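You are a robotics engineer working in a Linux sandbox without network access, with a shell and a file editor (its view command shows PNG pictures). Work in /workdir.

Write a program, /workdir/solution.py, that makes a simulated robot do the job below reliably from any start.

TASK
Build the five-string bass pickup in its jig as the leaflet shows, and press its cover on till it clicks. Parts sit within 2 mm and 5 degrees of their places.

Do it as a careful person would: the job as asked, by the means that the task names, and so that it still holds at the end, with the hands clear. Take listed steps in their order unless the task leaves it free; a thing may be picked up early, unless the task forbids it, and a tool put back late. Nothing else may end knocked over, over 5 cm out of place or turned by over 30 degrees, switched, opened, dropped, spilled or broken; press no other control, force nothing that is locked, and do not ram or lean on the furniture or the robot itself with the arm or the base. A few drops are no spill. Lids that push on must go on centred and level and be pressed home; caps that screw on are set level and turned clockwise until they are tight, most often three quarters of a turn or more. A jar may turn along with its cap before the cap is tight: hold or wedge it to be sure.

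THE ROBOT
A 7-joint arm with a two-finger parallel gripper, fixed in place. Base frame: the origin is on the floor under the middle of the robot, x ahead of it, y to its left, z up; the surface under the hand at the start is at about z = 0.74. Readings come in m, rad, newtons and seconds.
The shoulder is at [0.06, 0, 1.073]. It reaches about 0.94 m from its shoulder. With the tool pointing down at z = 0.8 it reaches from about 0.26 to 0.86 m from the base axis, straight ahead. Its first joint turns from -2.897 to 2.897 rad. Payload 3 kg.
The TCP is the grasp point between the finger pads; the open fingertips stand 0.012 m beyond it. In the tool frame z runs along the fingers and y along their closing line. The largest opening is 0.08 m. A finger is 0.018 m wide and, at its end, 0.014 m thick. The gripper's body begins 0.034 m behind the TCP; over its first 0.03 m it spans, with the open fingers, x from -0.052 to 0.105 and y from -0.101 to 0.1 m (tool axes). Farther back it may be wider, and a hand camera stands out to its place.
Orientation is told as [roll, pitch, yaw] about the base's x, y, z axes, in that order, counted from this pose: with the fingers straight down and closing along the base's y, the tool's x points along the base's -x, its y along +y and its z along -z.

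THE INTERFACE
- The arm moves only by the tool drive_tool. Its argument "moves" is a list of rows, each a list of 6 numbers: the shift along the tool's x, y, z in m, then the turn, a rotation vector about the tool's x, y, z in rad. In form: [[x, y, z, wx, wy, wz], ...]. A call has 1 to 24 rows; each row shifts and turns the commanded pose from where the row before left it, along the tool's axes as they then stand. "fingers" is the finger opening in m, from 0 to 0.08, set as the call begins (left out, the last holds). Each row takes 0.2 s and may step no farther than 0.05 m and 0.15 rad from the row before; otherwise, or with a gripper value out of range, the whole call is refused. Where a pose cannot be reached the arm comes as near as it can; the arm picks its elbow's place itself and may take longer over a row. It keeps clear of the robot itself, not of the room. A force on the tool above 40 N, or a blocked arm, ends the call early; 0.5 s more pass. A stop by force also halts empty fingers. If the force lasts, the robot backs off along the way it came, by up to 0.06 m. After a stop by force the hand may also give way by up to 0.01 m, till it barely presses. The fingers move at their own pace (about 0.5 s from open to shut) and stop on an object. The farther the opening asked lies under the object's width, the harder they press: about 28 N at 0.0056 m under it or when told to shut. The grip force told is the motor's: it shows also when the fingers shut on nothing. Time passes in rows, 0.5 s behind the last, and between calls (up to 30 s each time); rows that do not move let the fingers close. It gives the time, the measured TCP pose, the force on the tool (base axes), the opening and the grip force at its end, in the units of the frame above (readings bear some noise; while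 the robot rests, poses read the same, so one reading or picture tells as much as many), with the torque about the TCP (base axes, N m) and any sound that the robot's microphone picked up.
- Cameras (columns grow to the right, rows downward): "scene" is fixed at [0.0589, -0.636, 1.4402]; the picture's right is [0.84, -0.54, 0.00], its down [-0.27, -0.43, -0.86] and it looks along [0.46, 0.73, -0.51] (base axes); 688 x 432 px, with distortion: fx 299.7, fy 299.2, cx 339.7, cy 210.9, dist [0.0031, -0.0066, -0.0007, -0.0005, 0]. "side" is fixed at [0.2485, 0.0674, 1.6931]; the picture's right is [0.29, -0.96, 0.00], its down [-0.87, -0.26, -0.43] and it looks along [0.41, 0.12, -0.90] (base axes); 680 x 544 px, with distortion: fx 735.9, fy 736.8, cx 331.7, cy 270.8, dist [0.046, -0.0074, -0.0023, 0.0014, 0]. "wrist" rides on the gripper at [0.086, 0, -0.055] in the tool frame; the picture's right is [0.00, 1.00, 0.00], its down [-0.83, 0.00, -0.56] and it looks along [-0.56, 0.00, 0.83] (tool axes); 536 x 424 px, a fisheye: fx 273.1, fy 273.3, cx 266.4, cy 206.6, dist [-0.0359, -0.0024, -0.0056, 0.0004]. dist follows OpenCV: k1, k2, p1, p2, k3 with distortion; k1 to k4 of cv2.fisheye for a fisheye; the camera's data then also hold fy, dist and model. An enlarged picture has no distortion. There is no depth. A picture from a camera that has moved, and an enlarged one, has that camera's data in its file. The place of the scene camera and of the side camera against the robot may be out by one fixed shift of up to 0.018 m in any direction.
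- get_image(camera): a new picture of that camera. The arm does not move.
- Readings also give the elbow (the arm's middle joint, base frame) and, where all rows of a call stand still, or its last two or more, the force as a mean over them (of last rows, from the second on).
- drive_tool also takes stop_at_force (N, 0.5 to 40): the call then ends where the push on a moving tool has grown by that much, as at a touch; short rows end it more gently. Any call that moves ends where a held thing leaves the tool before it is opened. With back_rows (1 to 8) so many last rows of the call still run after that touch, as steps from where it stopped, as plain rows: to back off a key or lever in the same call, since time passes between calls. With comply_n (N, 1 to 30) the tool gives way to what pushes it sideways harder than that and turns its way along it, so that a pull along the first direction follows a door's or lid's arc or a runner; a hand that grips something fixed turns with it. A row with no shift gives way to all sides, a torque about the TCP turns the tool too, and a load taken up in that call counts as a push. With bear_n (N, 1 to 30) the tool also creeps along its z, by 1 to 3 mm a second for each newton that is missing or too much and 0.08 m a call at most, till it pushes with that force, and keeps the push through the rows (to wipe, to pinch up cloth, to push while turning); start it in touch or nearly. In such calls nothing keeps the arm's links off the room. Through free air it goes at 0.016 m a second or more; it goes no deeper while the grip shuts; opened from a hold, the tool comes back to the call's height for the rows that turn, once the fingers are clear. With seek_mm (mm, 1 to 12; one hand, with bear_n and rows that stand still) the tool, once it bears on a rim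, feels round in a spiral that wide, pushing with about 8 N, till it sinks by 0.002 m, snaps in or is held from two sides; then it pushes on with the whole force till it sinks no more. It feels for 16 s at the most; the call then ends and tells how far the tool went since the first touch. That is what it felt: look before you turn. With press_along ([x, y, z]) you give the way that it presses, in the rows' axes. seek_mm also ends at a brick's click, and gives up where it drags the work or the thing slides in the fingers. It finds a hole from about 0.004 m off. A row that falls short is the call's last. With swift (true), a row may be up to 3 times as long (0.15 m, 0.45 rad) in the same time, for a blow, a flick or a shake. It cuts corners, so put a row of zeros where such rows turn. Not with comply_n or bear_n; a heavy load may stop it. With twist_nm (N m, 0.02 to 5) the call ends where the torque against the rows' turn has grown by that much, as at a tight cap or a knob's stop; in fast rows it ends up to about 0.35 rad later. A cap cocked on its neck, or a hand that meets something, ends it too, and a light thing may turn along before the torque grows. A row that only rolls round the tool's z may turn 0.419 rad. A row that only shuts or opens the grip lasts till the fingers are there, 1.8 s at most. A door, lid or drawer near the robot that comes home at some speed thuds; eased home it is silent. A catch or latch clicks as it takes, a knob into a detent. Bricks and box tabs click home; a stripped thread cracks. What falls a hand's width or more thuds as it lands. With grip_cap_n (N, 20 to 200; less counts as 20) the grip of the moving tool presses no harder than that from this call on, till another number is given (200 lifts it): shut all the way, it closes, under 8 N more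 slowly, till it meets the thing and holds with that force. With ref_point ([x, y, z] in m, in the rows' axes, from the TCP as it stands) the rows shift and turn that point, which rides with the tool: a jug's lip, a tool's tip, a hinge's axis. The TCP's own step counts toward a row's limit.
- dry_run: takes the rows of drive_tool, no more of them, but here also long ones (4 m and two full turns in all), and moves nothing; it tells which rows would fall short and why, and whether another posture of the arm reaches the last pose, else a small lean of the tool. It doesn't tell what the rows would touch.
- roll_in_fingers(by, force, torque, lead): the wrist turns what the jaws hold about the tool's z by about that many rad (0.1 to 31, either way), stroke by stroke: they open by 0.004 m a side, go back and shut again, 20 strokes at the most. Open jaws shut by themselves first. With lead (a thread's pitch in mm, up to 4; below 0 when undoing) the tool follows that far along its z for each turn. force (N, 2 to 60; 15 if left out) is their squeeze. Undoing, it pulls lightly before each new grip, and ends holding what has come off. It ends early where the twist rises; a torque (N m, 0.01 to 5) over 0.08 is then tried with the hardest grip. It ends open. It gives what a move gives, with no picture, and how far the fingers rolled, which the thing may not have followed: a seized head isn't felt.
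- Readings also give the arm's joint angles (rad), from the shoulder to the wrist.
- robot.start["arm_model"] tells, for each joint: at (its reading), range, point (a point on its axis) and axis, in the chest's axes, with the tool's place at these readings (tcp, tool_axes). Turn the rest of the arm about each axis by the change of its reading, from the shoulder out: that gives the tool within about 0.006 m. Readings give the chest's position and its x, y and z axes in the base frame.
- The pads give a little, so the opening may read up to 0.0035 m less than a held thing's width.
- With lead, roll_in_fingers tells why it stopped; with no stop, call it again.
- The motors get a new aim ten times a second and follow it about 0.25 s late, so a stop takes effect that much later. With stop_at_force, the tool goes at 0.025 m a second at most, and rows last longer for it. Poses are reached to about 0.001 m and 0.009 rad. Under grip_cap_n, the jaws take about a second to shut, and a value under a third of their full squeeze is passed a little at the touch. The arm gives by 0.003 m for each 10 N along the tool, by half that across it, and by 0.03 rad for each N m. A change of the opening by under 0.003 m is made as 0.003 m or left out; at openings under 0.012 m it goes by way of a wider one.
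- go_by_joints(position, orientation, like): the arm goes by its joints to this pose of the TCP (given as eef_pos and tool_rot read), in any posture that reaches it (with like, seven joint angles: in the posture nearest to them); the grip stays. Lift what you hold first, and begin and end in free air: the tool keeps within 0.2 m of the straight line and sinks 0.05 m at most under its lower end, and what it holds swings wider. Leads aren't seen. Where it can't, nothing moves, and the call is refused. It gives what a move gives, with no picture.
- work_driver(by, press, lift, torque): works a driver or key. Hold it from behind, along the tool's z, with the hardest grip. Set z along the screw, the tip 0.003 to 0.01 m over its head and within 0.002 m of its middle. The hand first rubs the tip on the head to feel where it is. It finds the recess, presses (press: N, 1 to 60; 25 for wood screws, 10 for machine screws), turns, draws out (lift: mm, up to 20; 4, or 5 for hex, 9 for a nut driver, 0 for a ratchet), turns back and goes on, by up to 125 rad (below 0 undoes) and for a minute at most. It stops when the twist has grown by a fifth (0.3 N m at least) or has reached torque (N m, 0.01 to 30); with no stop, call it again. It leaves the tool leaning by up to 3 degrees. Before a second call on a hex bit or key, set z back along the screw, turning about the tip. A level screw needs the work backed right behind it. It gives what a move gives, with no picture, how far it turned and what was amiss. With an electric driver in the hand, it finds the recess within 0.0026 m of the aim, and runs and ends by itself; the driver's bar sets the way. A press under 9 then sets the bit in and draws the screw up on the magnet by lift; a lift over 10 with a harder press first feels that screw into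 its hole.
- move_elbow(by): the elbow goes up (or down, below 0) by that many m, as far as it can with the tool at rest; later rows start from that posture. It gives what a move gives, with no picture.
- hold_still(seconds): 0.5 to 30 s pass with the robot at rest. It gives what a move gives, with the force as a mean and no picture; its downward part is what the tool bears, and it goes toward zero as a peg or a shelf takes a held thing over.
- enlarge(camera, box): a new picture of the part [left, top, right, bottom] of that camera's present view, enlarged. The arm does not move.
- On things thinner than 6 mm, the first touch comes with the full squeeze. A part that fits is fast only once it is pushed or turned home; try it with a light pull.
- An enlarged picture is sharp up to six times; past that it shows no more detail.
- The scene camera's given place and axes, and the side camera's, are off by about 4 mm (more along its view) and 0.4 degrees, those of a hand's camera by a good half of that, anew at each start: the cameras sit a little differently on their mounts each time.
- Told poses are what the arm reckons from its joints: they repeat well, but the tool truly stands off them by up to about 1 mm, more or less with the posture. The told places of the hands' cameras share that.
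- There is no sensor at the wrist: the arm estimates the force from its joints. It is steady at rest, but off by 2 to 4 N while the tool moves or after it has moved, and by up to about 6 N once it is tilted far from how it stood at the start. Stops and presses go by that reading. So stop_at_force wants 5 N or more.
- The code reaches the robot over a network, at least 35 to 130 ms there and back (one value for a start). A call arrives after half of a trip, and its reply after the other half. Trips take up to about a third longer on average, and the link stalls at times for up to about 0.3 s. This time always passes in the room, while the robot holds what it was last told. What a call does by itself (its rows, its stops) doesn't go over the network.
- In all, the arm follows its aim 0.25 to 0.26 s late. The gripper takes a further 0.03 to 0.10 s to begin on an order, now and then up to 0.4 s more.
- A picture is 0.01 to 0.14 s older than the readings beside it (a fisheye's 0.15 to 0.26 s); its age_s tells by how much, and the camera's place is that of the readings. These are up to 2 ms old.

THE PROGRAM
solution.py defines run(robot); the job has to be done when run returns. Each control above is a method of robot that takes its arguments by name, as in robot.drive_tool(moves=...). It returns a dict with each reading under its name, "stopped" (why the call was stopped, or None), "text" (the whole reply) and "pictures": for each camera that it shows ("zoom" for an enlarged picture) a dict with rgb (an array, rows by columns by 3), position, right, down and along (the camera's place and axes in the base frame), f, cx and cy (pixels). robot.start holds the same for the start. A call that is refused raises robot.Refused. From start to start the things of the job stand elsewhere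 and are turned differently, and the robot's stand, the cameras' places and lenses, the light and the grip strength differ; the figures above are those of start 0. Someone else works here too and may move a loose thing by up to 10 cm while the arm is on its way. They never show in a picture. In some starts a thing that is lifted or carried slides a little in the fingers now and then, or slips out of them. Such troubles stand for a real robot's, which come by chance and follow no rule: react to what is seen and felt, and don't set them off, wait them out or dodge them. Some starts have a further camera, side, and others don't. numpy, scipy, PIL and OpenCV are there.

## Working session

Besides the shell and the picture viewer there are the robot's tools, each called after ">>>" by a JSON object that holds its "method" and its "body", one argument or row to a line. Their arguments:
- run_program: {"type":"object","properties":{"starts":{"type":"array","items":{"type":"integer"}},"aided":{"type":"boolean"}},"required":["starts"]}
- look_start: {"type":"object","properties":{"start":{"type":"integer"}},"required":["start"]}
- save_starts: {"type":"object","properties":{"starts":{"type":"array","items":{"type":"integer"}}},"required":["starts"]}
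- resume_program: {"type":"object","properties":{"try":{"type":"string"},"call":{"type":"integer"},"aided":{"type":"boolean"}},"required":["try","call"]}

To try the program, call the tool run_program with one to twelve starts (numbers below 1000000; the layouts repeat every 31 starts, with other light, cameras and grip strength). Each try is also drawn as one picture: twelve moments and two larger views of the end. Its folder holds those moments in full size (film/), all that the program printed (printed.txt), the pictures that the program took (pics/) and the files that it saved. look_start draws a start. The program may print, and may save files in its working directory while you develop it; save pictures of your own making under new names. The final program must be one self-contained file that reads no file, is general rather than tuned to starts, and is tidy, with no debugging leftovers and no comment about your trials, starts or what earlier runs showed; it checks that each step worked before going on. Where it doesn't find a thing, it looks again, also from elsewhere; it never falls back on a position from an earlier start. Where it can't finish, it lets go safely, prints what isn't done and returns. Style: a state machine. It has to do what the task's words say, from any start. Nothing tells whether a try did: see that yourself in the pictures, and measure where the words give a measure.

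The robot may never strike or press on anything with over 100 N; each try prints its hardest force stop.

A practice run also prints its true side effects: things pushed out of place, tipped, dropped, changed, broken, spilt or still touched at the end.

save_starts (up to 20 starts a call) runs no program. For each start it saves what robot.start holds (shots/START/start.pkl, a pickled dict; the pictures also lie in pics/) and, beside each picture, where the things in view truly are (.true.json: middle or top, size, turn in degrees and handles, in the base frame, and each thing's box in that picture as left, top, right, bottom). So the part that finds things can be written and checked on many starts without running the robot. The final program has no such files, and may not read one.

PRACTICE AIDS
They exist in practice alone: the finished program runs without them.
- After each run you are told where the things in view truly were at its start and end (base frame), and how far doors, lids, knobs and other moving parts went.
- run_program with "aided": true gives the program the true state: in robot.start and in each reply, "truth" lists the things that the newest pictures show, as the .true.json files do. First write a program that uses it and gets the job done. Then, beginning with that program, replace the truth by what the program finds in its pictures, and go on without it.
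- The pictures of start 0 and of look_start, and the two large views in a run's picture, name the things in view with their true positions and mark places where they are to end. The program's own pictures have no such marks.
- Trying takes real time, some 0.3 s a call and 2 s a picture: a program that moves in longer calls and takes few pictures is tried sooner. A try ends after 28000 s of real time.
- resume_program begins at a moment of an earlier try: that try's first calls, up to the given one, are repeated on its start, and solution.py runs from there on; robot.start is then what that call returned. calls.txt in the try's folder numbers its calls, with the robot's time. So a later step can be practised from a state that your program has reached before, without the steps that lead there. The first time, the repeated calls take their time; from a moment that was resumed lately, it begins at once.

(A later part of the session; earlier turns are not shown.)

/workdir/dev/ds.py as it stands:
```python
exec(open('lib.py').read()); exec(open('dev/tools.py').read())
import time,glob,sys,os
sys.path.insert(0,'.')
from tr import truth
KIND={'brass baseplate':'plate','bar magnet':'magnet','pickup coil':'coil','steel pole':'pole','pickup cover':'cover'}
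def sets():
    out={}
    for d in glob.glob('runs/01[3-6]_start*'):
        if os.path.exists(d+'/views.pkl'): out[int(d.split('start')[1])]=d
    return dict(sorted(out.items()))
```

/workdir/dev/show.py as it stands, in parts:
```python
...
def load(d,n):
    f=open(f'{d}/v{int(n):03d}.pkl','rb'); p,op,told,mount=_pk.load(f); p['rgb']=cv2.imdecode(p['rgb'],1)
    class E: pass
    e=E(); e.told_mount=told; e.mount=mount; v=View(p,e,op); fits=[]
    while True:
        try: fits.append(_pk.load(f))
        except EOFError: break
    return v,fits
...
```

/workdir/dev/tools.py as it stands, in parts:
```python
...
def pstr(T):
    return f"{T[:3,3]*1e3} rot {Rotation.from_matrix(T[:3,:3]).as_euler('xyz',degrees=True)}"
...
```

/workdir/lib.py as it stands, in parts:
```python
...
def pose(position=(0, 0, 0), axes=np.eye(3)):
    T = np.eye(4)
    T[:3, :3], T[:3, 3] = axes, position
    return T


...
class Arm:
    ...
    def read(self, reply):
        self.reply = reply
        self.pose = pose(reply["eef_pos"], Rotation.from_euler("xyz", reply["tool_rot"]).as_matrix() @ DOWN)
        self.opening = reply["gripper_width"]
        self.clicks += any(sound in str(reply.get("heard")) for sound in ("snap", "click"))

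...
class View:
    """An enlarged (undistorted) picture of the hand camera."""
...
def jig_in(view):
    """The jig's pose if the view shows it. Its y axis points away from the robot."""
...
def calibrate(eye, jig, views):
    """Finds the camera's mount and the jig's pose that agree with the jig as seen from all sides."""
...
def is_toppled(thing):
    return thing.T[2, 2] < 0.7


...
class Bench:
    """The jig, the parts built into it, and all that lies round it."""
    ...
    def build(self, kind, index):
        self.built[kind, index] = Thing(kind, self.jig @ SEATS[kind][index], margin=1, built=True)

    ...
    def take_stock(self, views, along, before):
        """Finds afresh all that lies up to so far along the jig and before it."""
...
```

View /workdir/runs/033_start242/film.png

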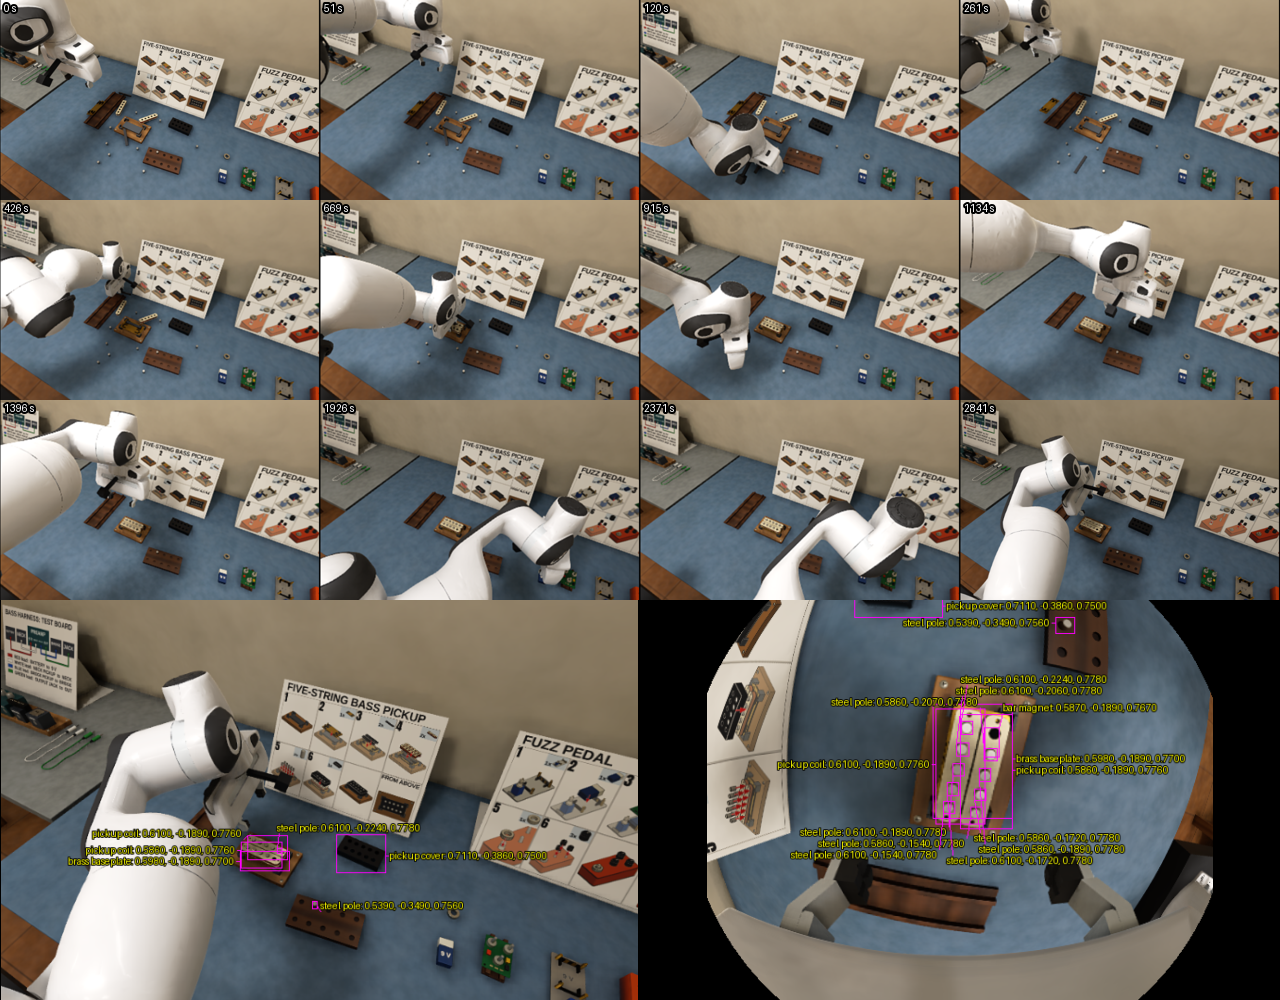

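```bash
cd /workdir && ls runs/033_start242 | head; ls runs/033_start242/pics | wc -l; ls runs/033_start242/pics | tail -5; ls runs/033_start242/film; cat dev/trace.py; cat dev/tools.py; cat dev/show.py; cat dev/mk_resume.py
```

```text
calls.txt
film
film.png
pics
printed.txt
solution.py
1242
994_zoom.png
996_zoom.json
996_zoom.png
998_zoom.json
998_zoom.png
00_0s.png
01_51s.png
02_120s.png
03_261s.png
04_426s.png
05_669s.png
06_915s.png
07_1134s.png
08_1396s.png
09_1926s.png
10_2371s.png
11_2841s.png
import time as _t, traceback as _tb, sys as _sys
_LOGF=open('log.txt','w',buffering=1)
def L(*a): print(*a,file=_LOGF)
_JOB=[None]; _CALLS=[0]
def _wrap_state(name):
    f=getattr(Job,name)
    def g(self):
        _JOB[0]=self; t0=_t.process_time()
        L(f'== {name} call{_CALLS[0]} t{self.arm.reply["clock"]:.0f}', (self.plan.part.kind if self.plan else ''))
        try: r=f(self)
        except Trouble as e:
            L('   TROUBLE',e); print(f'T[{name} c{_CALLS[0]}] {str(e)[:70]}'); raise
        except Exception as e:
            L(_tb.format_exc()); print('EXC',name,repr(e)[:200]); _dump(); raise
        b=self.bench
        if name=='locate': L('   jig',pstr(b.jig),'mount',dstr(self.eye.told_mount,self.eye.mount))
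        if name=='survey':
            for t in b.stands+b.leaflet+b.loose: L('   ',t.kind,t.middle*1e3,f'{t.agreement:.2f}',t.on_table,'toppled' if is_toppled(t) else '')
        if name=='choose' and self.plan and r is not State.FINISH:
            p=self.plan; L('   ',p.state.name,p.then,p.part.kind,p.part.middle*1e3,f'{_t.process_time()-t0:.1f}s')
            if p.state is State.PICK: L('    held',pstr(p.way.held@pose(axes=DOWN)),'open',round(p.way.opening*1e3))
        if name in('drag','tip','set_down','press'): print(f'{name}({self.plan.part.kind})',end=' ')
        if name=='finish': _dump(); print(f'calls {_CALLS[0]} clock {self.arm.reply["clock"]:.0f} clicks {self.arm.clicks}')
        return r
    setattr(Job,name,g)
for _s in State:
    if _s is not State.END: _wrap_state(_s.name.lower())
def _dump():
    j=_JOB[0]
    if j and j.bench: _pk.dump(dict(jig=j.bench.jig,told=j.eye.told_mount,mount=j.eye.mount),open('cal.pkl','wb'))
_vinit2=View.__init__
def _vi2(self,picture,eye,opening):
    _vinit2(self,picture,eye,opening); _LOG[-1]=None; _CALLS[0]+=1
    p=dict(picture); p['rgb']=cv2.imencode('.jpg',picture['rgb'],[cv2.IMWRITE_JPEG_QUALITY,97])[1]
    _pk.dump((p,opening,eye.told_mount,eye.mount),open(f'v{self.n:03d}.pkl','wb'))
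View.__init__=_vi2
_read=Arm.read
def _rd(self,reply):
    _read(self,reply); _CALLS[0]+=1
    extra={k:v for k,v in reply.items() if k not in ('pictures','text','stopped','eef_pos','tool_rot','wrist_force','ft_torque','gripper_width','finger_force','clock') and 'joint' not in k and 'chest' not in k and 'elbow' not in k and k not in('arm_model','mean force','stops so far') and not (k.startswith('stopped in') and 'as was asked' in str(v))}
    if extra or 'click' in reply.get('text','') or 'thud' in reply.get('text',''): L('      EXTRA',str(extra)[:200],reply['wrist_force'],self.pose[:3,3]*1e3)
Arm.read=_rd
_feel=Arm.feel
def _fl(self,goal,force=6):
    r=_feel(self,goal,force); L('      feel',force,r,'left',(goal-self.pose)[:3,3]*1e3,'F',np.array(self.reply['wrist_force'])); return r
Arm.feel=_fl
_fing=Arm.fingers
def _fg(self,opening):
    _fing(self,opening); L(f'      fingers {opening*1e3:.1f} -> {self.opening*1e3:.1f} z {self.pose[2,3]*1e3:.1f} grip {self.reply["finger_force"]}')
Arm.fingers=_fg
_bf=best_fit
def best_fit(kind,guess,views,spread,doubt,blockers,steps=((0,)*6,),enough=0.7):
    T,q=_bf(kind,guess,views,spread,doubt,blockers,steps,enough)
    L(f'      fit {kind} v{[v.n for v in views]} {dstr(guess,T)} {q:.2f}')
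    for v in views[-1:]: _pk.dump((kind,guess,T,v.tool,[(k,B) for sh,B in blockers for k in SHAPES if SHAPES[k] is sh]),open(f'v{v.n:03d}.pkl','ab'))
    return T,q
_sa=seen_again
def seen_again(part,guess,views,bench):
    t=_sa(part,guess,views,bench); view=views[-1]; L(f'      seen {part.kind} v{view.n} {(t.middle-part.middle)*1e3} {t.agreement:.2f} {t.on_table} tilt {np.degrees(np.arccos(min(1,t.T[2,2]))):.1f}')
    _pk.dump((part.kind,part.T,t.T,view.tool,[]),open(f'v{view.n:03d}.pkl','ab')); return t
_centre=Job.centre
def _ce(self,target):
    c=_CALLS[0]; _centre(self,target); L(f'      centred in {_CALLS[0]-c}:',dstr(target,self.arm.pose@self.held)); self._target=target
Job.centre=_ce
_lg=Job.let_go
def _lg2(self):
    if self.held is not None and hasattr(self,'_target'): L('      let go at',dstr(shift(z=-(HANDLING[self.plan.part.kind].entry+3)*MM)@self._target,self.arm.pose@self.held))
    _lg(self)
Job.let_go=_lg2
MOST_SETBACKS=7
MOST_STEPS=190
_sn=Bench.search_near
def _sn2(self,part,views):
    t=_sn(self,part,views); L('      search_near',t and ((t.middle-part.middle)*1e3,round(t.agreement,2),t.on_table)); print(f'near({part.kind},{bool(t)})',end=' '); return t
Bench.search_near=_sn2
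import pickle as _pk
np.set_printoptions(precision=2,suppress=True,linewidth=200)
def draw(view, items, scale=1.5, gamma=0.6, blockers=()):
    im=cv2.resize((255*(view.rgb[...,::-1]/255)**gamma).astype(np.uint8),None,fx=scale,fy=scale,interpolation=cv2.INTER_CUBIC)
    cols=[(0,255,0),(0,0,255),(255,0,255),(0,255,255),(255,255,0),(255,128,0)]
    for k,(sh,T) in enumerate(items):
        i=sh.visible(apply(inverse(T),view.camera[:3,3])); P=apply(T,sh.points[i])
        if sh is not view.hand: P=P[~view.hidden(P,[it for j,it in enumerate(items) if j!=k and it[0] is not view.hand])]
        for u in view.project(P):
            x,y=((u+0.5)*scale-0.5).round().astype(int)
            if 0<=x<im.shape[1] and 0<=y<im.shape[0]: im[y,x]=cols[k%6]
    return im
def pstr(T):
    return f"{T[:3,3]*1e3} rot {Rotation.from_matrix(T[:3,:3]).as_euler('xyz',degrees=True)}"
def dstr(A,B):
    d=difference(A,B); return f"{d[:3]*1e3} {np.degrees(d[3:])}"
_LOG=[]
_vinit=View.__init__
def _vi(self,picture,eye,opening):
    _vinit(self,picture,eye,opening); self.picture=picture; self.opening=opening; self.n=len(_LOG); _LOG.append(self)
View.__init__=_vi
def save_views(extra=None):
    if _LOG:
        e=_LOG[0].eye
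        _pk.dump(dict(told=e.told_mount,mount=e.mount,views=[(v.picture,v.opening) for v in _LOG],extra=extra),open('views.pkl','wb'))
def load_views(d):
    D=_pk.load(open(d+'/views.pkl','rb'))
    class E: pass
    e=E(); e.told_mount=D['told']; e.mount=D['mount']; _LOG.clear()
    return e,[View(p,e,o) for p,o in D['views']],D['extra']
"""python dev/show.py rundir n [n...] -> v/a.png"""
exec(open('lib.py').read()); exec(open('dev/tools.py').read())
import sys
def load(d,n):
    f=open(f'{d}/v{int(n):03d}.pkl','rb'); p,op,told,mount=_pk.load(f); p['rgb']=cv2.imdecode(p['rgb'],1)
    class E: pass
    e=E(); e.told_mount=told; e.mount=mount; v=View(p,e,op); fits=[]
    while True:
        try: fits.append(_pk.load(f))
        except EOFError: break
    return v,fits
if __name__=='__main__':
    ims=[]
    for n in sys.argv[2:]:
        plain=n.endswith('p'); v,fits=load(sys.argv[1],n.rstrip('p'))
        if fits: v.tool=fits[-1][3]
        im=draw(v,[] if plain else [(SHAPES[k],T) for k,g,T,_,_ in fits],scale=1.0 if len(sys.argv)>4 else 1.4)
        cv2.putText(im,n,(5,20),0,0.7,(255,255,255),2); ims.append(im)
    H=max(i.shape[0] for i in ims); W=max(i.shape[1] for i in ims); c=min(len(ims),2 if len(ims)<5 else 3)
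    out=np.zeros((H*-(-len(ims)//c),W*c,3),np.uint8)
    for k,i in enumerate(ims): out[k//c*H:k//c*H+i.shape[0],k%c*W:k%c*W+i.shape[1]]=i
    cv2.imwrite('v/a.png',out)
"""python dev/mk_resume.py rundir "built expr" experiment.py -> solution.py"""
import sys,pickle,subprocess,numpy as np
cal=pickle.load(open(sys.argv[1]+'/cal.pkl','rb'))
txt=f'''
_CAL_JIG=np.array({cal['jig'].tolist()}); _CAL_MOUNT=np.array({cal['mount'].tolist()})
_BUILT={sys.argv[2]}
def resumed(robot):
    robot.start.setdefault('pictures',{{}}); robot.start['pictures']=robot.get_image(camera='wrist')['pictures']
    job=Job(robot); job.eye.mount=_CAL_MOUNT; job.bench=Bench(_CAL_JIG)
    for k,n in _BUILT.items():
        for i in range(n): job.bench.build(k,i)
    return job
def carry_on(job,state,steps=60,until=None):
    for step in range(steps):
        try: state=getattr(job,state.name.lower())()
        except (Trouble,job.arm.robot.Refused) as trouble:
            job.setbacks.append(str(trouble)); state=State.END if state is State.FINISH else State.RECOVER
        if state is State.END or (until and until(job,state)): break
    return state
'''
open('v/_resume.py','w').write(txt)
subprocess.run(['python','build.py','dev/tools.py','dev/trace.py','v/_resume.py',sys.argv[3]],check=True)
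```

```bash
cd /workdir && head -30 runs/033_start242/calls.txt | cut -c1-160; echo ...; tail -40 runs/033_start242/calls.txt | cut -c1-160; ls runs/033_start242/pics | sort -n | head -12; cat runs/033_start242/pics/998_zoom.json; grep -h "seen pole" runs/0[2-3]*/log.txt | awk '{print}' | grep False | awk '{for(i=1;i<=NF;i++) if($i=="False") print $(i-1), $NF}' | sort -n | uniq -c | head -80
```

```text
1 1.4 s drive_tool
2 1.4 s enlarge
3 4.1 s drive_tool
4 4.2 s enlarge
5 7.6 s drive_tool
6 7.7 s enlarge
7 10.3 s drive_tool
8 10.3 s enlarge
9 13.9 s drive_tool
10 14.0 s enlarge
11 16.6 s drive_tool
12 16.7 s enlarge
13 19.7 s drive_tool
14 19.8 s enlarge
15 22.6 s drive_tool
16 27.2 s drive_tool
17 28.6 s drive_tool
18 28.6 s enlarge
19 30.6 s drive_tool
20 30.7 s enlarge
21 32.7 s drive_tool
22 32.8 s enlarge
23 34.8 s drive_tool
24 34.9 s enlarge
25 36.8 s drive_tool
26 36.9 s enlarge
27 38.9 s drive_tool
28 39.0 s enlarge
29 41.0 s drive_tool
30 41.1 s enlarge
...
1683 2779.3 s drive_tool
1684 2780.7 s drive_tool
1685 2780.7 s enlarge
1686 2782.7 s drive_tool
1687 2782.8 s enlarge
1688 2784.8 s drive_tool
1689 2784.9 s enlarge
1690 2786.9 s drive_tool
1691 2786.9 s enlarge
1692 2788.9 s drive_tool
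1693 2789.0 s enlarge
1694 2791.0 s drive_tool
1695 2791.1 s enlarge
1696 2793.2 s drive_tool
1697 2793.2 s enlarge
1698 2795.2 s drive_tool
1699 2795.3 s enlarge
1700 2797.3 s drive_tool
1701 2797.4 s enlarge
1702 2799.4 s drive_tool
1703 2799.4 s enlarge
1704 2801.4 s drive_tool
1705 2801.5 s enlarge
1706 2803.5 s drive_tool
1707 2803.6 s enlarge
1708 2805.6 s drive_tool
1709 2805.7 s enlarge
1710 2807.7 s drive_tool
1711 2807.7 s enlarge
1712 2809.7 s drive_tool
1713 2809.8 s enlarge
1714 2826.9 s drive_tool
1715 2829.5 s drive_tool
1716 2830.9 s drive_tool
1717 2831.0 s enlarge
1718 2832.5 s drive_tool
1719 2836.7 s drive_tool
1720 2838.1 s drive_tool
1721 2838.2 s enlarge
1722 2840.5 s drive_tool
000_scene.json
000_scene.png
000_side.json
000_side.png
000_wrist.json
000_wrist.png
002_zoom.json
002_zoom.png
004_zoom.json
004_zoom.png
007_zoom.json
007_zoom.png
{"position": [0.6004, -0.35, 1.0434], "right": [0.0007, 1.0, 0.0014], "down": [0.9075, -0.0013, 0.42], "along": [0.42, 0.001, -0.9075], "f": 549.7, "cx": 268.9, "cy": 307.8, "age_s": 0.168}      1 0.14 0.4
      1 0.15 0.1
      1 0.15 0.3
      1 0.16 0.2
      1 0.19 0.2
      1 0.19 79.6
      1 0.21 0.2
      1 0.26 60.1
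      1 0.26 64.8
      1 0.26 88.4
      1 0.27 0.1
      1 0.27 83.9
      1 0.29 0.2
      1 0.29 77.0
      1 0.30 79.0
      1 0.32 0.0
      1 0.36 83.5
      1 0.38 0.2
      1 0.38 80.1
      1 0.38 83.8
      1 0.40 88.7
      1 0.43 0.2
      1 0.43 84.3
      1 0.43 84.6
      1 0.45 0.1
      1 0.46 0.1
      1 0.48 85.7
      1 0.49 82.5
      1 0.53 0.1
      1 0.61 0.1
      1 0.68 0.4
      1 0.70 0.4
      2 0.84 0.1
      1 0.85 0.1
```

```bash
cd /workdir && grep -H "seen pole" runs/0[2-3]*/log.txt | grep False | awk '{for(i=1;i<=NF;i++) if($i=="False") print $(i-1), $NF, $1}' | sort -n | awk '$2<20'; echo; grep -H -E "^ +pole \[" runs/0[2-3]*/log.txt | grep False | awk '{print $1,$3,$4,$5,$6,$7,$8,$9}' | awk '{print}' | grep -v toppled | head -70
```

```text
0.14 0.4 runs/032_start237/log.txt:
0.15 0.1 runs/021_start133/log.txt:
0.15 0.3 runs/027_start190/log.txt:
0.16 0.2 runs/032_start237/log.txt:
0.19 0.2 runs/027_start190/log.txt:
0.21 0.2 runs/021_start133/log.txt:
0.27 0.1 runs/027_start190/log.txt:
0.29 0.2 runs/027_start199/log.txt:
0.32 0.0 runs/027_start190/log.txt:
0.38 0.2 runs/027_start199/log.txt:
0.43 0.2 runs/027_start190/log.txt:
0.45 0.1 runs/027_start190/log.txt:
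0.46 0.1 runs/027_start199/log.txt:
0.53 0.1 runs/021_start151/log.txt:
0.61 0.1 runs/027_start199/log.txt:
0.68 0.4 runs/020_start118/log.txt:
0.70 0.4 runs/023_start180/log.txt:
0.84 0.1 runs/020_start118/log.txt:
0.84 0.1 runs/023_start180/log.txt:
0.85 0.1 runs/021_start151/log.txt:

runs/020_start118/log.txt: [ 538.77 -349.38 756. ] 0.75 False
runs/020_start118/log.txt: [ 538.83 -349.4 755.55] 0.72 False 
runs/020_start118/log.txt: [ 538.57 -349.22 756.51] 0.71 False 
runs/020_start118/log.txt: [ 538.96 -349.36 755.35] 0.76 False 
runs/020_start118/log.txt: [ 538.49 -349.41 756.82] 0.71 False 
runs/020_start118/log.txt: [ 538.8 -349.46 755.86] 0.75 False 
runs/020_start118/log.txt: [ 538.97 -349.29 755.87] 0.75 False 
runs/020_start118/log.txt: [ 538.78 -349.41 756.35] 0.73 False 
runs/020_start118/log.txt: [ 539.06 -349.38 755.66] 0.74 False 
runs/020_start120/log.txt: [ 601.8 -409.63 757.08] 0.74 False 
runs/020_start120/log.txt: [ 601.75 -409.28 757.09] 0.76 False 
runs/020_start120/log.txt: [ 601.41 -409.39 758.18] 0.74 False 
runs/020_start120/log.txt: [ 601.85 -409.31 757.02] 0.77 False 
runs/020_start120/log.txt: [ 601.69 -409.19 757.2 ] 0.76 False
runs/020_start120/log.txt: [ 601.79 -409.22 757.13] 0.76 False 
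runs/020_start120/log.txt: [ 601.65 -409.07 757.36] 0.75 False 
runs/020_start120/log.txt: [ 601.73 -409.15 757.42] 0.77 False 
runs/020_start120/log.txt: [ 601.65 -409.46 757.76] 0.76 False 
runs/021_start133/log.txt: [415.88 475.99 788.15] 0.42 False  
runs/021_start149/log.txt: [ 539.05 -349.68 755.37] 0.73 False 
runs/021_start149/log.txt: [ 539.08 -349.59 755.61] 0.72 False 
runs/021_start149/log.txt: [ 539.28 -349.71 755.24] 0.73 False 
runs/021_start149/log.txt: [ 539.09 -349.49 755.6 ] 0.73 False
runs/021_start149/log.txt: [ 539.11 -349.77 755.6 ] 0.72 False
runs/021_start149/log.txt: [ 539.12 -349.68 755.14] 0.72 False 
runs/021_start149/log.txt: [ 538.73 -349.95 756.2 ] 0.70 False
runs/021_start149/log.txt: [ 538.92 -349.38 755.55] 0.72 False 
runs/021_start149/log.txt: [ 539.25 -349.38 755.24] 0.72 False 
runs/021_start149/log.txt: [ 538.97 -349.37 755.32] 0.71 False 
runs/021_start149/log.txt: [ 538.88 -349.55 755.09] 0.71 False 
runs/021_start149/log.txt: [ 539.02 -349.46 755.1 ] 0.72 False
runs/021_start149/log.txt: [ 538.87 -349.54 755.23] 0.72 False 
runs/021_start149/log.txt: [ 539.04 -349.52 755.03] 0.71 False 
runs/021_start149/log.txt: [ 538.85 -349.33 755.01] 0.72 False 
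runs/021_start149/log.txt: [ 538.85 -349.49 755.53] 0.70 False 
runs/021_start149/log.txt: [ 538.91 -349.64 755.21] 0.71 False 
runs/021_start149/log.txt: [ 538.83 -349.57 755.29] 0.70 False 
runs/021_start149/log.txt: [ 539.07 -349.51 754.88] 0.73 False 
runs/021_start149/log.txt: [ 539.02 -349.43 755.01] 0.70 False 
runs/021_start149/log.txt: [ 538.98 -349.4 755.12] 0.72 False 
runs/021_start149/log.txt: [ 539.08 -349.41 754.9 ] 0.72 False
runs/021_start149/log.txt: [ 539.26 -349.44 754.75] 0.71 False 
runs/021_start149/log.txt: [ 539.06 -349.43 755.06] 0.72 False 
runs/021_start149/log.txt: [ 539.05 -349.54 755.17] 0.73 False 
runs/021_start149/log.txt: [ 539.02 -349.46 755.01] 0.72 False 
runs/021_start149/log.txt: [ 539.1 -349.38 754.95] 0.72 False 
runs/021_start149/log.txt: [ 539.17 -349.37 754.99] 0.73 False 
runs/021_start149/log.txt: [ 538.86 -349.31 755.32] 0.71 False 
runs/021_start149/log.txt: [ 538.97 -349.54 755.07] 0.73 False 
runs/021_start149/log.txt: [ 538.39 -349.33 757.72] 0.64 False 
runs/021_start149/log.txt: [ 538.98 -349.4 755.03] 0.71 False 
runs/021_start149/log.txt: [ 538.91 -349.26 755.06] 0.71 False 
runs/021_start149/log.txt: [ 538.97 -349.36 755.08] 0.71 False 
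runs/021_start149/log.txt: [ 539.08 -349.45 755.12] 0.72 False 
runs/021_start149/log.txt: [ 539.16 -349.39 754.81] 0.71 False 
runs/021_start149/log.txt: [ 538.93 -349.28 755.29] 0.72 False 
runs/021_start149/log.txt: [ 539.09 -349.35 755.39] 0.71 False 
runs/021_start149/log.txt: [ 538.47 -349.39 756.66] 0.74 False 
runs/021_start149/log.txt: [ 539.02 -349.38 755.46] 0.71 False 
runs/021_start149/log.txt: [ 539.17 -349.29 754.93] 0.71 False 
runs/021_start149/log.txt: [ 538.92 -349.51 755.07] 0.72 False 
runs/021_start149/log.txt: [ 538.96 -349.29 755.09] 0.69 False 
runs/021_start149/log.txt: [ 539.25 -349.35 754.72] 0.71 False 
runs/021_start149/log.txt: [ 539.02 -349.63 755.17] 0.71 False 
runs/021_start149/log.txt: [ 539.28 -349.22 754.48] 0.70 False 
runs/021_start149/log.txt: [ 539. -349.36 755.26] 0.72 False 
runs/021_start149/log.txt: [ 539.08 -349.44 754.93] 0.73 False 
runs/021_start149/log.txt: [ 539.18 -349.35 755.05] 0.69 False 
runs/021_start149/log.txt: [ 538.91 -349.39 756.25] 0.70 False 
runs/021_start149/log.txt: [ 538.99 -349.38 755.3 ] 0.72 False
```

```bash
cd /workdir && python - <<'E'
import glob,json,collections
c=collections.Counter()
for f in sorted(glob.glob('shots/*/pics/000_scene.true.json')+glob.glob('shots/*/000_scene.true.json')):
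    d=json.load(open(f))
    items=d if isinstance(d,list) else d.get('things',d)
    for t in items:
        if 'pole' in t.get('name',''):
            z=t['middle'][2]
            if z>0.75: print(f,t['middle'])
E
ls shots | head -40
```

```text
0
1
10
11
12
13
14
15
16
17
18
19
2
20
21
22
23
24
25
26
27
28
29
3
30
4
5
6
7
8
9Traceback (most recent call last):
  File "<stdin>", line 8, in <module>
KeyError: 'middle'
```

```bash
cd /workdir && cat > dev/t_pics.py <<'E'
"""offline views from a run's pics/"""
exec(open('lib.py').read()); exec(open('dev/tools.py').read())
import sys,glob,json,os,re
def pics_of(d):
    fs=sorted(glob.glob(d+'/pics/*_zoom.json'),key=lambda f:int(os.path.basename(f).split('_')[0]))
    return fs
def pic(f):
    p=json.load(open(f)); p['rgb']=cv2.imread(f.replace('.json','.png'))[...,::-1].copy(); return p
class E: pass
def eye_of(d):
    e=E(); e.told_mount=pose([0.086,0,-0.055],np.array([[0,1,0],[-0.83,0,-0.56],[-0.56,0,0.83]]).T)
    return e
if __name__=='__main__':
    d=sys.argv[1]
    for f in pics_of(d)[int(sys.argv[2]):int(sys.argv[3]) or None]:
        p=json.load(open(f)); pos=np.array(p['position']); al=np.array(p['along']); hit=pos+al*(0.745-pos[2])/al[2]
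        print(os.path.basename(f),pos,'hit',hit[:2]*1e3,p['f'])
E
python dev/t_pics.py runs/033_start242 0 12; python dev/t_pics.py runs/033_start242 -75 0; cat runs/033_start242/pics/000_wrist.json
```

```text
002_zoom.json [ 0.44 -0.03  1.14] hit [714.19 -57.42] 367.5
004_zoom.json [ 0.44 -0.13  0.89] hit [ 604.97 -191.9 ] 593.7
007_zoom.json [ 0.56 -0.09  0.94] hit [ 596.76 -192.65] 636.0
009_zoom.json [ 0.56 -0.15  0.96] hit [ 596.08 -189.23] 584.6
012_zoom.json [ 0.46 -0.2   0.92] hit [ 603.98 -186.32] 586.2
014_zoom.json [ 0.59 -0.22  0.96] hit [ 593.58 -186.06] 641.7
017_zoom.json [ 0.65 -0.22  0.95] hit [ 591.21 -185.69] 570.3
022_zoom.json [0.34 0.13 1.06] hit [432.12 129.64] 549.7
024_zoom.json [ 0.34 -0.03  1.06] hit [432.79 -29.41] 549.7
027_zoom.json [ 0.34 -0.19  1.06] hit [ 431.84 -190.5 ] 549.7
029_zoom.json [ 0.34 -0.35  1.06] hit [ 432.08 -351.66] 549.7
031_zoom.json [ 0.34 -0.51  1.06] hit [ 431.64 -511.15] 549.7
1610_zoom.json [0.65 0.13 1.06] hit [741.95 128.75] 549.7
1612_zoom.json [ 0.65 -0.03  1.06] hit [742.9 -30.9] 549.7
1614_zoom.json [ 0.65 -0.19  1.06] hit [ 742.39 -190.46] 549.7
1616_zoom.json [ 0.6  -0.35  1.04] hit [ 738.12 -349.75] 549.7
1618_zoom.json [ 0.55 -0.51  1.02] hit [ 739.7  -510.63] 549.7
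1622_zoom.json [ 0.56 -0.16  0.97] hit [ 616.74 -214.38] 1800.9
1626_zoom.json [ 0.62 -0.27  0.97] hit [ 604.9  -196.02] 1800.9
1631_zoom.json [0.34 0.13 1.06] hit [431.1 129.8] 549.7
1633_zoom.json [ 0.34 -0.03  1.06] hit [432.78 -30.53] 549.7
1635_zoom.json [ 0.34 -0.19  1.06] hit [ 432.02 -190.5 ] 549.7
1637_zoom.json [ 0.34 -0.35  1.06] hit [ 432.24 -350.17] 549.7
1639_zoom.json [ 0.34 -0.51  1.06] hit [ 431.24 -510.96] 549.7
1641_zoom.json [ 0.5  -0.51  1.06] hit [ 591.18 -511.55] 549.7
1643_zoom.json [ 0.5  -0.35  1.06] hit [ 592.   -350.57] 549.7
1645_zoom.json [ 0.5  -0.19  1.06] hit [ 592.03 -190.2 ] 549.7
1647_zoom.json [ 0.5  -0.03  1.06] hit [591.71 -31.  ] 549.7
1649_zoom.json [0.5  0.13 1.06] hit [592.54 130.17] 549.7
1651_zoom.json [0.65 0.13 1.06] hit [741.88 128.83] 549.7
1653_zoom.json [ 0.65 -0.03  1.06] hit [742.73 -31.3 ] 549.7
1655_zoom.json [ 0.65 -0.19  1.06] hit [ 742.61 -190.  ] 549.7
1657_zoom.json [ 0.6  -0.35  1.04] hit [ 740.96 -350.1 ] 549.7
1659_zoom.json [ 0.55 -0.51  1.02] hit [ 738.2  -510.06] 549.7
1664_zoom.json [ 0.56 -0.15  0.97] hit [ 617.17 -197.77] 1797.9
1668_zoom.json [ 0.62 -0.26  0.97] hit [ 606.66 -177.73] 1800.9
1673_zoom.json [0.34 0.13 1.06] hit [431.4  130.89] 549.7
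1675_zoom.json [ 0.34 -0.03  1.06] hit [432.44 -30.34] 549.7
1677_zoom.json [ 0.34 -0.19  1.06] hit [ 432.66 -190.73] 549.7
1679_zoom.json [ 0.34 -0.35  1.06] hit [ 433.48 -351.12] 549.7
1681_zoom.json [ 0.34 -0.51  1.06] hit [ 431.32 -509.9 ] 549.7
1683_zoom.json [ 0.5  -0.51  1.06] hit [ 591.29 -510.  ] 549.7
1685_zoom.json [ 0.5  -0.35  1.06] hit [ 591.83 -350.4 ] 549.7
1687_zoom.json [ 0.5  -0.19  1.06] hit [ 591.88 -191.13] 549.7
1689_zoom.json [ 0.5  -0.03  1.06] hit [594.73 -29.9 ] 549.7
1691_zoom.json [0.5  0.13 1.06] hit [590.35 128.12] 549.7
1693_zoom.json [0.65 0.13 1.06] hit [741.75 129.37] 549.7
1695_zoom.json [ 0.65 -0.03  1.06] hit [742.35 -31.33] 549.7
1697_zoom.json [ 0.65 -0.19  1.06] hit [ 742.   -190.23] 549.7
1699_zoom.json [ 0.6  -0.35  1.04] hit [ 740.79 -350.23] 549.7
1701_zoom.json [ 0.56 -0.51  1.02] hit [ 739.27 -508.9 ] 549.7
1705_zoom.json [ 0.55 -0.18  0.97] hit [ 609.93 -238.74] 1797.9
1709_zoom.json [ 0.61 -0.3   0.97] hit [ 600.22 -221.11] 1800.9
1714_zoom.json [0.34 0.13 1.06] hit [432.28 130.95] 549.7
1716_zoom.json [ 0.34 -0.03  1.06] hit [431.49 -30.6 ] 549.7
1718_zoom.json [ 0.34 -0.19  1.06] hit [ 432.69 -191.88] 549.7
1720_zoom.json [ 0.34 -0.35  1.06] hit [ 432.25 -349.74] 549.7
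1722_zoom.json [ 0.34 -0.51  1.06] hit [ 431.82 -510.04] 549.7
1724_zoom.json [ 0.5  -0.51  1.06] hit [ 592.13 -509.87] 549.7
1726_zoom.json [ 0.5  -0.35  1.06] hit [ 591.59 -351.84] 549.7
1728_zoom.json [ 0.5  -0.19  1.06] hit [ 592.53 -190.3 ] 549.7
1730_zoom.json [ 0.5  -0.03  1.06] hit [592.19 -30.  ] 549.7
1732_zoom.json [0.5  0.13 1.06] hit [592.11 129.27] 549.7
1734_zoom.json [0.65 0.13 1.06] hit [740.31 129.71] 549.7
1736_zoom.json [ 0.65 -0.03  1.06] hit [741.53 -31.13] 549.7
1738_zoom.json [ 0.65 -0.19  1.06] hit [ 741.83 -190.04] 549.7
1740_zoom.json [ 0.6  -0.35  1.04] hit [ 740.27 -350.7 ] 549.7
1742_zoom.json [ 0.55 -0.51  1.02] hit [ 739.48 -510.9 ] 549.7
1746_zoom.json [ 0.53 -0.16  0.97] hit [ 590.91 -214.63] 1800.9
1751_zoom.json [ 0.59 -0.27  0.97] hit [ 580.68 -195.41] 1797.9
1756_zoom.json [0.34 0.13 1.06] hit [432.95 130.12] 549.7
1758_zoom.json [ 0.34 -0.03  1.06] hit [432.54 -29.8 ] 549.7
1760_zoom.json [ 0.34 -0.19  1.06] hit [ 429.71 -191.22] 549.7
1762_zoom.json [ 0.34 -0.35  1.06] hit [ 432.49 -349.67] 549.7
1764_zoom.json [ 0.34 -0.51  1.06] hit [ 431.9  -510.14] 549.7
1766_zoom.json [ 0.5  -0.51  1.06] hit [ 592.77 -510.67] 549.7
1768_zoom.json [ 0.5  -0.35  1.06] hit [ 592.09 -351.18] 549.7
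1770_zoom.json [ 0.5  -0.19  1.06] hit [ 591.85 -191.85] 549.7
1772_zoom.json [ 0.5  -0.03  1.06] hit [592.05 -29.68] 549.7
1774_zoom.json [0.5  0.13 1.06] hit [591.33 129.23] 549.7
1776_zoom.json [0.65 0.13 1.06] hit [742.63 129.7 ] 549.7
1778_zoom.json [ 0.65 -0.03  1.06] hit [742.47 -30.5 ] 549.7
1780_zoom.json [ 0.65 -0.19  1.06] hit [ 742.21 -190.23] 549.7
1782_zoom.json [ 0.6  -0.35  1.04] hit [ 742.49 -350.84] 549.7
1784_zoom.json [ 0.56 -0.51  1.02] hit [ 737.41 -511.07] 549.7
1788_zoom.json [ 0.55 -0.13  0.98] hit [ 614.53 -181.08] 1800.9
1792_zoom.json [ 0.62 -0.24  0.98] hit [ 602.3  -161.97] 1797.9
{"position": [0.4256, -0.0706, 1.1234], "right": [0.0007, 1.0, -0.0008], "down": [0.8267, -0.0002, 0.5626], "along": [0.5626, -0.0011, -0.8267], "f": 273.1, "cx": 266.4, "cy": 206.6, "fy": 273.3, "dist": [-0.0359, -0.0024, -0.0056, 0.0004], "model": "fisheye", "age_s": 0.17}
```

```bash
cd /workdir && cat > dev/t_rep.py <<'E'
exec(open('dev/t_pics.py').read().split("if __name__")[0])
def setup(d):
    import pickle
    fs=pics_of(d); w=json.load(open(d+'/pics/000_wrist.json'))
    e=E(); e.told_mount=pose([0.086,0,-0.055],np.array([[0,1,0],[-0.8267,0,-0.5626],[-0.5626,0,0.8267]]).T); e.mount=e.told_mount
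    foc=[json.load(open(f))['f'] for f in fs]
    i=0
    while abs(foc[i+1]-foc[0])<1: i+=1
    rough=jig_in(View(pic(fs[i]),e,0.08))
    j=i+1
    while not abs(foc[j]-foc[j+1])<0.2: j+=1
    jig=calibrate(e,rough,[View(pic(f),e,0.08) for f in fs[i+1:j]])
    sf=foc[j]; groups=[]; cur=[]
    for f,x in zip(fs,foc):
        if abs(x-sf)<0.2: cur.append(f)
        else:
            if len(cur)>5: groups.append(cur)
            cur=[]
    if len(cur)>5: groups.append(cur)
    return e,jig,groups
if __name__=='__main__':
    d=sys.argv[1]; e,jig,groups=setup(d); print(pstr(jig),len(groups),[(os.path.basename(g[0]),len(g)) for g in groups])
    for k in sys.argv[2:]:
        g=groups[int(k)]; views=[View(pic(f),e,0.08) for f in g]
        b=Bench(jig)
        if int(k)<0:
            for kind,n in dict(plate=1,magnet=2,coil=2,pole=9).items():
                for i in range(n): b.build(kind,i)
        b.take_stock(views,0.4,0.3)
        print('survey',k)
        for t in b.stands+b.leaflet+b.loose: print('   ',t.kind,t.middle*1e3,f'{t.agreement:.2f}',t.on_table,'toppled' if is_toppled(t) else '')
E
python dev/t_rep.py runs/033_start242 0 -1 -2; python dev/t_rep.py runs/033_start244 0 -1
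```

```text
[ 597.94 -190.77  741.15] rot [  0.     0.   -90.02] 28 [('022_zoom.json', 15), ('110_zoom.json', 15), ('160_zoom.json', 15), ('302_zoom.json', 15), ('662_zoom.json', 23), ('720_zoom.json', 15), ('762_zoom.json', 15), ('804_zoom.json', 15), ('846_zoom.json', 15), ('888_zoom.json', 15), ('930_zoom.json', 15), ('972_zoom.json', 15), ('1014_zoom.json', 15), ('1056_zoom.json', 15), ('1097_zoom.json', 15), ('1139_zoom.json', 15), ('1181_zoom.json', 23), ('1240_zoom.json', 23), ('1301_zoom.json', 23), ('1362_zoom.json', 23), ('1420_zoom.json', 23), ('1478_zoom.json', 23), ('1536_zoom.json', 23), ('1590_zoom.json', 15), ('1631_zoom.json', 15), ('1673_zoom.json', 15), ('1714_zoom.json', 15), ('1756_zoom.json', 15)]
survey 0
    tray [645.02   2.55 748.65] 0.62 True 
    holder [ 523.3  -383.13  747.45] 0.94 True 
    leaflet [ 880.06 -269.64  872.03] 1.00 False toppled
    plate [624.11  51.61 757.65] 0.77 False 
    cover [ 710.32 -387.81  751.65] 0.80 True 
    coil [685.42 -65.18 747.15] 0.79 True 
    coil [ 682.56 -229.61  754.14] 0.78 False 
    magnet [777.71 -25.83 747.15] 0.83 True toppled
    magnet [ 543.26 -189.27  755.34] 0.78 False 
    pole [ 442.75 -172.82  749.65] 0.63 True 
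    pole [ 688.07 -155.67  749.65] 0.63 True 
    pole [ 642.84 -490.61  749.65] 0.62 True 
    pole [ 696.75 -286.84  749.65] 0.62 True 
    pole [ 447.16 -336.07  749.65] 0.61 True 
    pole [ 397.11 -153.43  749.65] 0.60 True 
    pole [ 479.95 -130.97  749.65] 0.58 True 
    pole [ 519.22 -264.45  749.65] 0.58 True 
    pole [554.81 -94.51 749.65] 0.58 True 
survey -1
    tray [644.7    2.2  748.65] 0.79 True 
    holder [ 522.95 -383.15  747.45] 0.87 True 
    leaflet [ 880.06 -269.64  872.03] 1.00 False toppled
    cover [ 709.91 -387.74  751.65] 0.77 True 
    pole [ 580.4  -207.05  797.52] 0.60 False 
survey -2
    tray [644.94   2.4  748.65] 0.80 True 
    holder [ 523.05 -383.08  747.45] 0.95 True 
    leaflet [ 880.06 -269.64  872.03] 1.00 False toppled
    cover [ 709.94 -387.73  751.65] 0.78 True 
    pole [ 582.09 -207.18  791.23] 0.63 False 
[ 597.93 -239.84  740.44] rot [  0.     0.   -90.04] 27 [('025_zoom.json', 15), ('145_zoom.json', 15), ('241_zoom.json', 15), ('292_zoom.json', 15), ('411_zoom.json', 15), ('691_zoom.json', 23), ('751_zoom.json', 23), ('810_zoom.json', 23), ('871_zoom.json', 23), ('929_zoom.json', 23), ('988_zoom.json', 23), ('1046_zoom.json', 23), ('1105_zoom.json', 23), ('1163_zoom.json', 23), ('1222_zoom.json', 23), ('1281_zoom.json', 23), ('1340_zoom.json', 23), ('1397_zoom.json', 23), ('1455_zoom.json', 23), ('1513_zoom.json', 23), ('1571_zoom.json', 23), ('1629_zoom.json', 23), ('1687_zoom.json', 23), ('1746_zoom.json', 23), ('1803_zoom.json', 23), ('1862_zoom.json', 23), ('1921_zoom.json', 23)]
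survey 0
    tray [654.86 -65.08 747.94] 0.71 True 
    holder [ 581.86 -412.44  746.74] 0.93 True 
    leaflet [ 906.07 -255.28  871.33] 1.00 False toppled
    plate [609.81  37.99 748.44] 0.78 True 
    cover [ 732.93 -272.91  750.94] 0.75 True 
    coil [751.36 -68.98 761.97] 0.74 False 
    coil [576.42 -62.9  756.65] 0.69 False 
    magnet [ 547.65 -118.42  752.83] 0.82 False 
    magnet [ 540.32 -247.52  753.95] 0.80 False 
    pole [ 422.03 -315.84  748.94] 0.65 True 
    pole [ 491.85 -299.21  748.94] 0.61 True 
    pole [ 645.   -371.9   748.94] 0.59 True 
    pole [ 685.46 -167.12  748.94] 0.59 True 
    pole [ 668.19 -419.79  748.94] 0.58 True 
    pole [ 504.84 -194.31  748.94] 0.58 True 
    pole [ 663.47 -271.82  748.94] 0.58 True 
    pole [ 667.24 -520.58  748.94] 0.58 True 
    pole [ 463.08 -370.97  748.94] 0.57 True 
    pole [569.51 -58.4  769.28] 0.45 False toppled
survey -1
    tray [655.97 -67.96 747.94] 0.74 True 
    holder [ 581.76 -412.47  746.74] 0.92 True 
    leaflet [ 906.06 -253.89  871.33] 1.00 False toppled
    cover [ 732.62 -273.23  750.94] 0.76 True 
```

```bash
cd /workdir && cat dev/t_surv.py; echo ------; cat dev/t_stats.py; echo -----; cat dev/t_det.py; ls shots/0/pics; head -c 900 shots/0/pics/000_scene.true.json; echo; ls runs | tail -130 | tr '\n' ' '; df -h /workdir | tail -1
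```

```text
import sys,re,time
exec(open('dev/show.py').read().split("if __name__")[0])
def case(d,first,last,npoles,reach=(0.4,0.3)):
    cal=_pk.load(open(d+'/cal.pkl','rb')); bench=Bench(cal['jig'])
    for k,n in (('plate',1),('magnet',2),('coil',2),('pole',npoles)):
        for i in range(n): bench.build(k,i)
    svs=[load(d,n)[0] for n in range(first,last+1)]
    t0=time.time(); g=bench.note_poles_in_holes(svs); t1=time.time()-t0
    bench.take_stock(svs,*reach)
    print(d[5:],first,npoles,g,f'{t1:.1f}s',bench.free_seats('pole'),[(np.round(t.middle*1e3),round(float(t.agreement),2),t.on_table) for t in bench.loose if t.kind=='pole' and not (t.on_table and t.agreement>0.52 and not is_toppled(t))],sum(t.kind=='pole' for t in bench.loose),flush=True)
if __name__=='__main__':
    D='runs/031_start232'
    case(D,80,94,6); case(D,80,94,2); case(D,161,184,9,(0.5,0.38)); case(D,239,262,9,(0.5,0.38))
    case('runs/027_start199',101,115,2); case('runs/027_start199',101,115,0); case('runs/027_start199',118,132,2)
    case('runs/027_start190',130,144,0)
------
import sys,re,glob,numpy as np
from scipy.spatial.transform import Rotation
rows=[]
for d in sorted(glob.glob('runs/02[3-9]*')+glob.glob('runs/0[3-9]*')):
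    try: L=open(d+'/log.txt').read().split('\n')
    except: continue
    held=None; i=0
    while i<len(L):
        l=L[i]
        if l.startswith('    held'):
            a=[float(x) for x in re.findall(r'-?\d+\.?\d*',l)]; held=a
        if l.startswith('== insert'):
            kind=l.split()[-1]; j=i+1; fits=[]; feels=0
            while j<len(L) and not L[j].startswith('=='):
                if L[j].strip().startswith('fit '+kind) and not (kind=='plate' and False): fits.append([float(x) for x in re.findall(r'-?\d+\.?\d*',L[j])][1:])
                if 'feel' in L[j]: feels+=1
                j+=1
            nxt=L[j].split()[1] if j<len(L) else ''
            R=Rotation.from_euler('xyz',held[3:6],degrees=True).as_matrix()
            pitch=np.degrees(np.arctan2(R[0,2],R[2,2]))
            rows.append((d[5:],kind,pitch,feels,nxt,fits[0] if fits else None))
        i+=1
from collections import Counter
for kind in ('plate','magnet','coil','pole','cover'):
    r=[x for x in rows if x[1]==kind]; print(kind,len(r),sorted(Counter(x[3] for x in r).items()),Counter(x[4] for x in r))
print(Counter(round(x[2]) for x in rows if x[1]=='pole'))
for x in rows:
    if x[3]!=1 or x[4] in('set_down','recover') or (x[1]=='pole' and x[5] and (np.hypot(*x[5][:2])>0.9 or np.hypot(*x[5][3:5])>3)): print(x[0],x[1],round(x[2]),x[3],x[4],x[5])
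-----
exec(open('dev/ds.py').read())
EXTRA=int(os.environ.get('EXTRA',0))
for s,d in sets().items():
    if len(sys.argv)>1 and str(s%31) not in sys.argv[1:]: continue
    e,vs,x=load_views(d); J=x['jig']; vs=vs[x['n1']:]
    t0=time.time()
    C=apply(J,[[a,b,0] for a in (-0.46,0.46) for b in (-0.33,0.27)])
    L=find_leaflet(vs,J); tone=table_tone(vs)
    R=Relief(vs,C.min(0),C.max(0),J[2,3],blockers=blockers_of([L]))
    region=lambda p:(np.abs((p-J[:2,3])@J[:2,:2]-[0,-0.03])<[0.40,0.27]).all(axis=1)
    known=[Thing('jig',J),L]; TR=truth(s%31)
    o=f'{s%31}:'
    for kind,n in (('tray',1),('holder',1),('plate',1),('cover',1),('coil',2),('magnet',2),('pole',10)):
        c=find_things(kind,n+EXTRA,R,tone,known,region); good=[]
        for t in c:
            tr=[q for q in TR if KIND[q['name']]==kind]
            dist=min([norm(t.middle-q['centre']) for q in tr],default=0)*1e3
            if dist>6: o+=f' !!{kind} {t.agreement:.2f} d{dist:.0f}'
            else: good.append(t.agreement)
        known+=c[:n]
        o+=f' {kind[:3]}'+('' if len(good)==n else f'!!{len(good)}')+f' {min(good,default=0):.2f}'
    print(o,f'{time.time()-t0:.0f}s',flush=True)
    _pk.dump([(k.kind,k.T) for k in known],open(f'v/known{s%31}.pkl','wb'))
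000_scene.json
000_scene.png
000_scene.true.json
000_side.json
000_side.png
000_side.true.json
000_wrist.json
000_wrist.png
000_wrist.true.json
{"time_s": 0.0, "things": [{"name": "brass baseplate", "centre": [0.736, 0.428, 0.748], "size": [0.105, 0.051, 0.016], "yaw": -11.0, "tilt": 0, "foot_top_z": [0.74, 0.756], "box": [327, 196, 351, 206]}, {"name": "bar magnet", "centre": [0.535, 0.255, 0.743], "size": [0.078, 0.012, 0.006], "yaw": 5.0, "tilt": 0, "foot_top_z": [0.74, 0.746], "box": [311, 226, 329, 235]}, {"name": "pickup coil", "centre": [0.7, 0.083, 0.746], "size": [0.1, 0.022, 0.012], "yaw": 46.0, "tilt": 0, "foot_top_z": [0.74, 0.752], "box": [374, 229, 382, 247]}, {"name": "bar magnet", "centre": [0.515, 0.42, 0.756], "size": [0.078, 0.012, 0.006], "yaw": 104.0, "tilt": 20, "foot_top_z": [0.74, 0.772], "box": [292, 210, 304, 213]}, {"name": "pickup coil", "centre": [0.717, 0.233, 0.746], "size": [0.1, 0.022, 0.012], "yaw": -118.0, "tilt": 0, "foot_top_z": [0.74, 0.752], "box": [356, 213, 363, 227]}, {"name": "steel pol
002_start1 004_start0 005_start0 006_start0 007_start0 008_start0 009_start9 010_start0 011_start0 012_start31 012_start32 012_start33 012_start34 012_start35 012_start36 012_start37 012_start38 012_start39 012_start40 012_start41 012_start42 013_start62 013_start64 014_start63 014_start65 014_start66 014_start67 014_start68 014_start69 014_start70 014_start71 014_start72 014_start73 014_start74 014_start75 015_start76 015_start77 015_start78 015_start79 015_start80 015_start81 015_start82 015_start83 015_start84 015_start85 015_start86 015_start87 016_start88 016_start89 016_start90 016_start91 016_start92 017_start0 018_start93 019_start93 020_start102 020_start114 020_start118 020_start120 020_start94 020_start95 021_start133 021_start136 021_start138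 021_start140 021_start149 021_start151 022_start136 023_start133 023_start136 023_start169 023_start174 023_start176 023_start180 024_start176 025_start176 026_start189 026_start190 026_start191 026_start192 026_start193 026_start194 026_start196 026_start197 026_start199 026_start201 026_start203 026_start204 027_start190 027_start193 027_start194 027_start197 027_start199 027_start206 028_start208 028_start209 028_start210 028_start212 028_start214 028_start215 029_start216 029_start217 029_start218 029_start219 029_start220 029_start222 030_start221 030_start223 030_start224 030_start225 030_start226 030_start227 031_start228 031_start229 031_start230 031_start231 031_start232 031_start233 032_start232 032_start234 032_start235 032_start236 032_start237 032_start238 033_start239 033_start240 033_start241 033_start242 033_start243 033_start244 /dev/vda        252G  9.0G   73G  11% /
```

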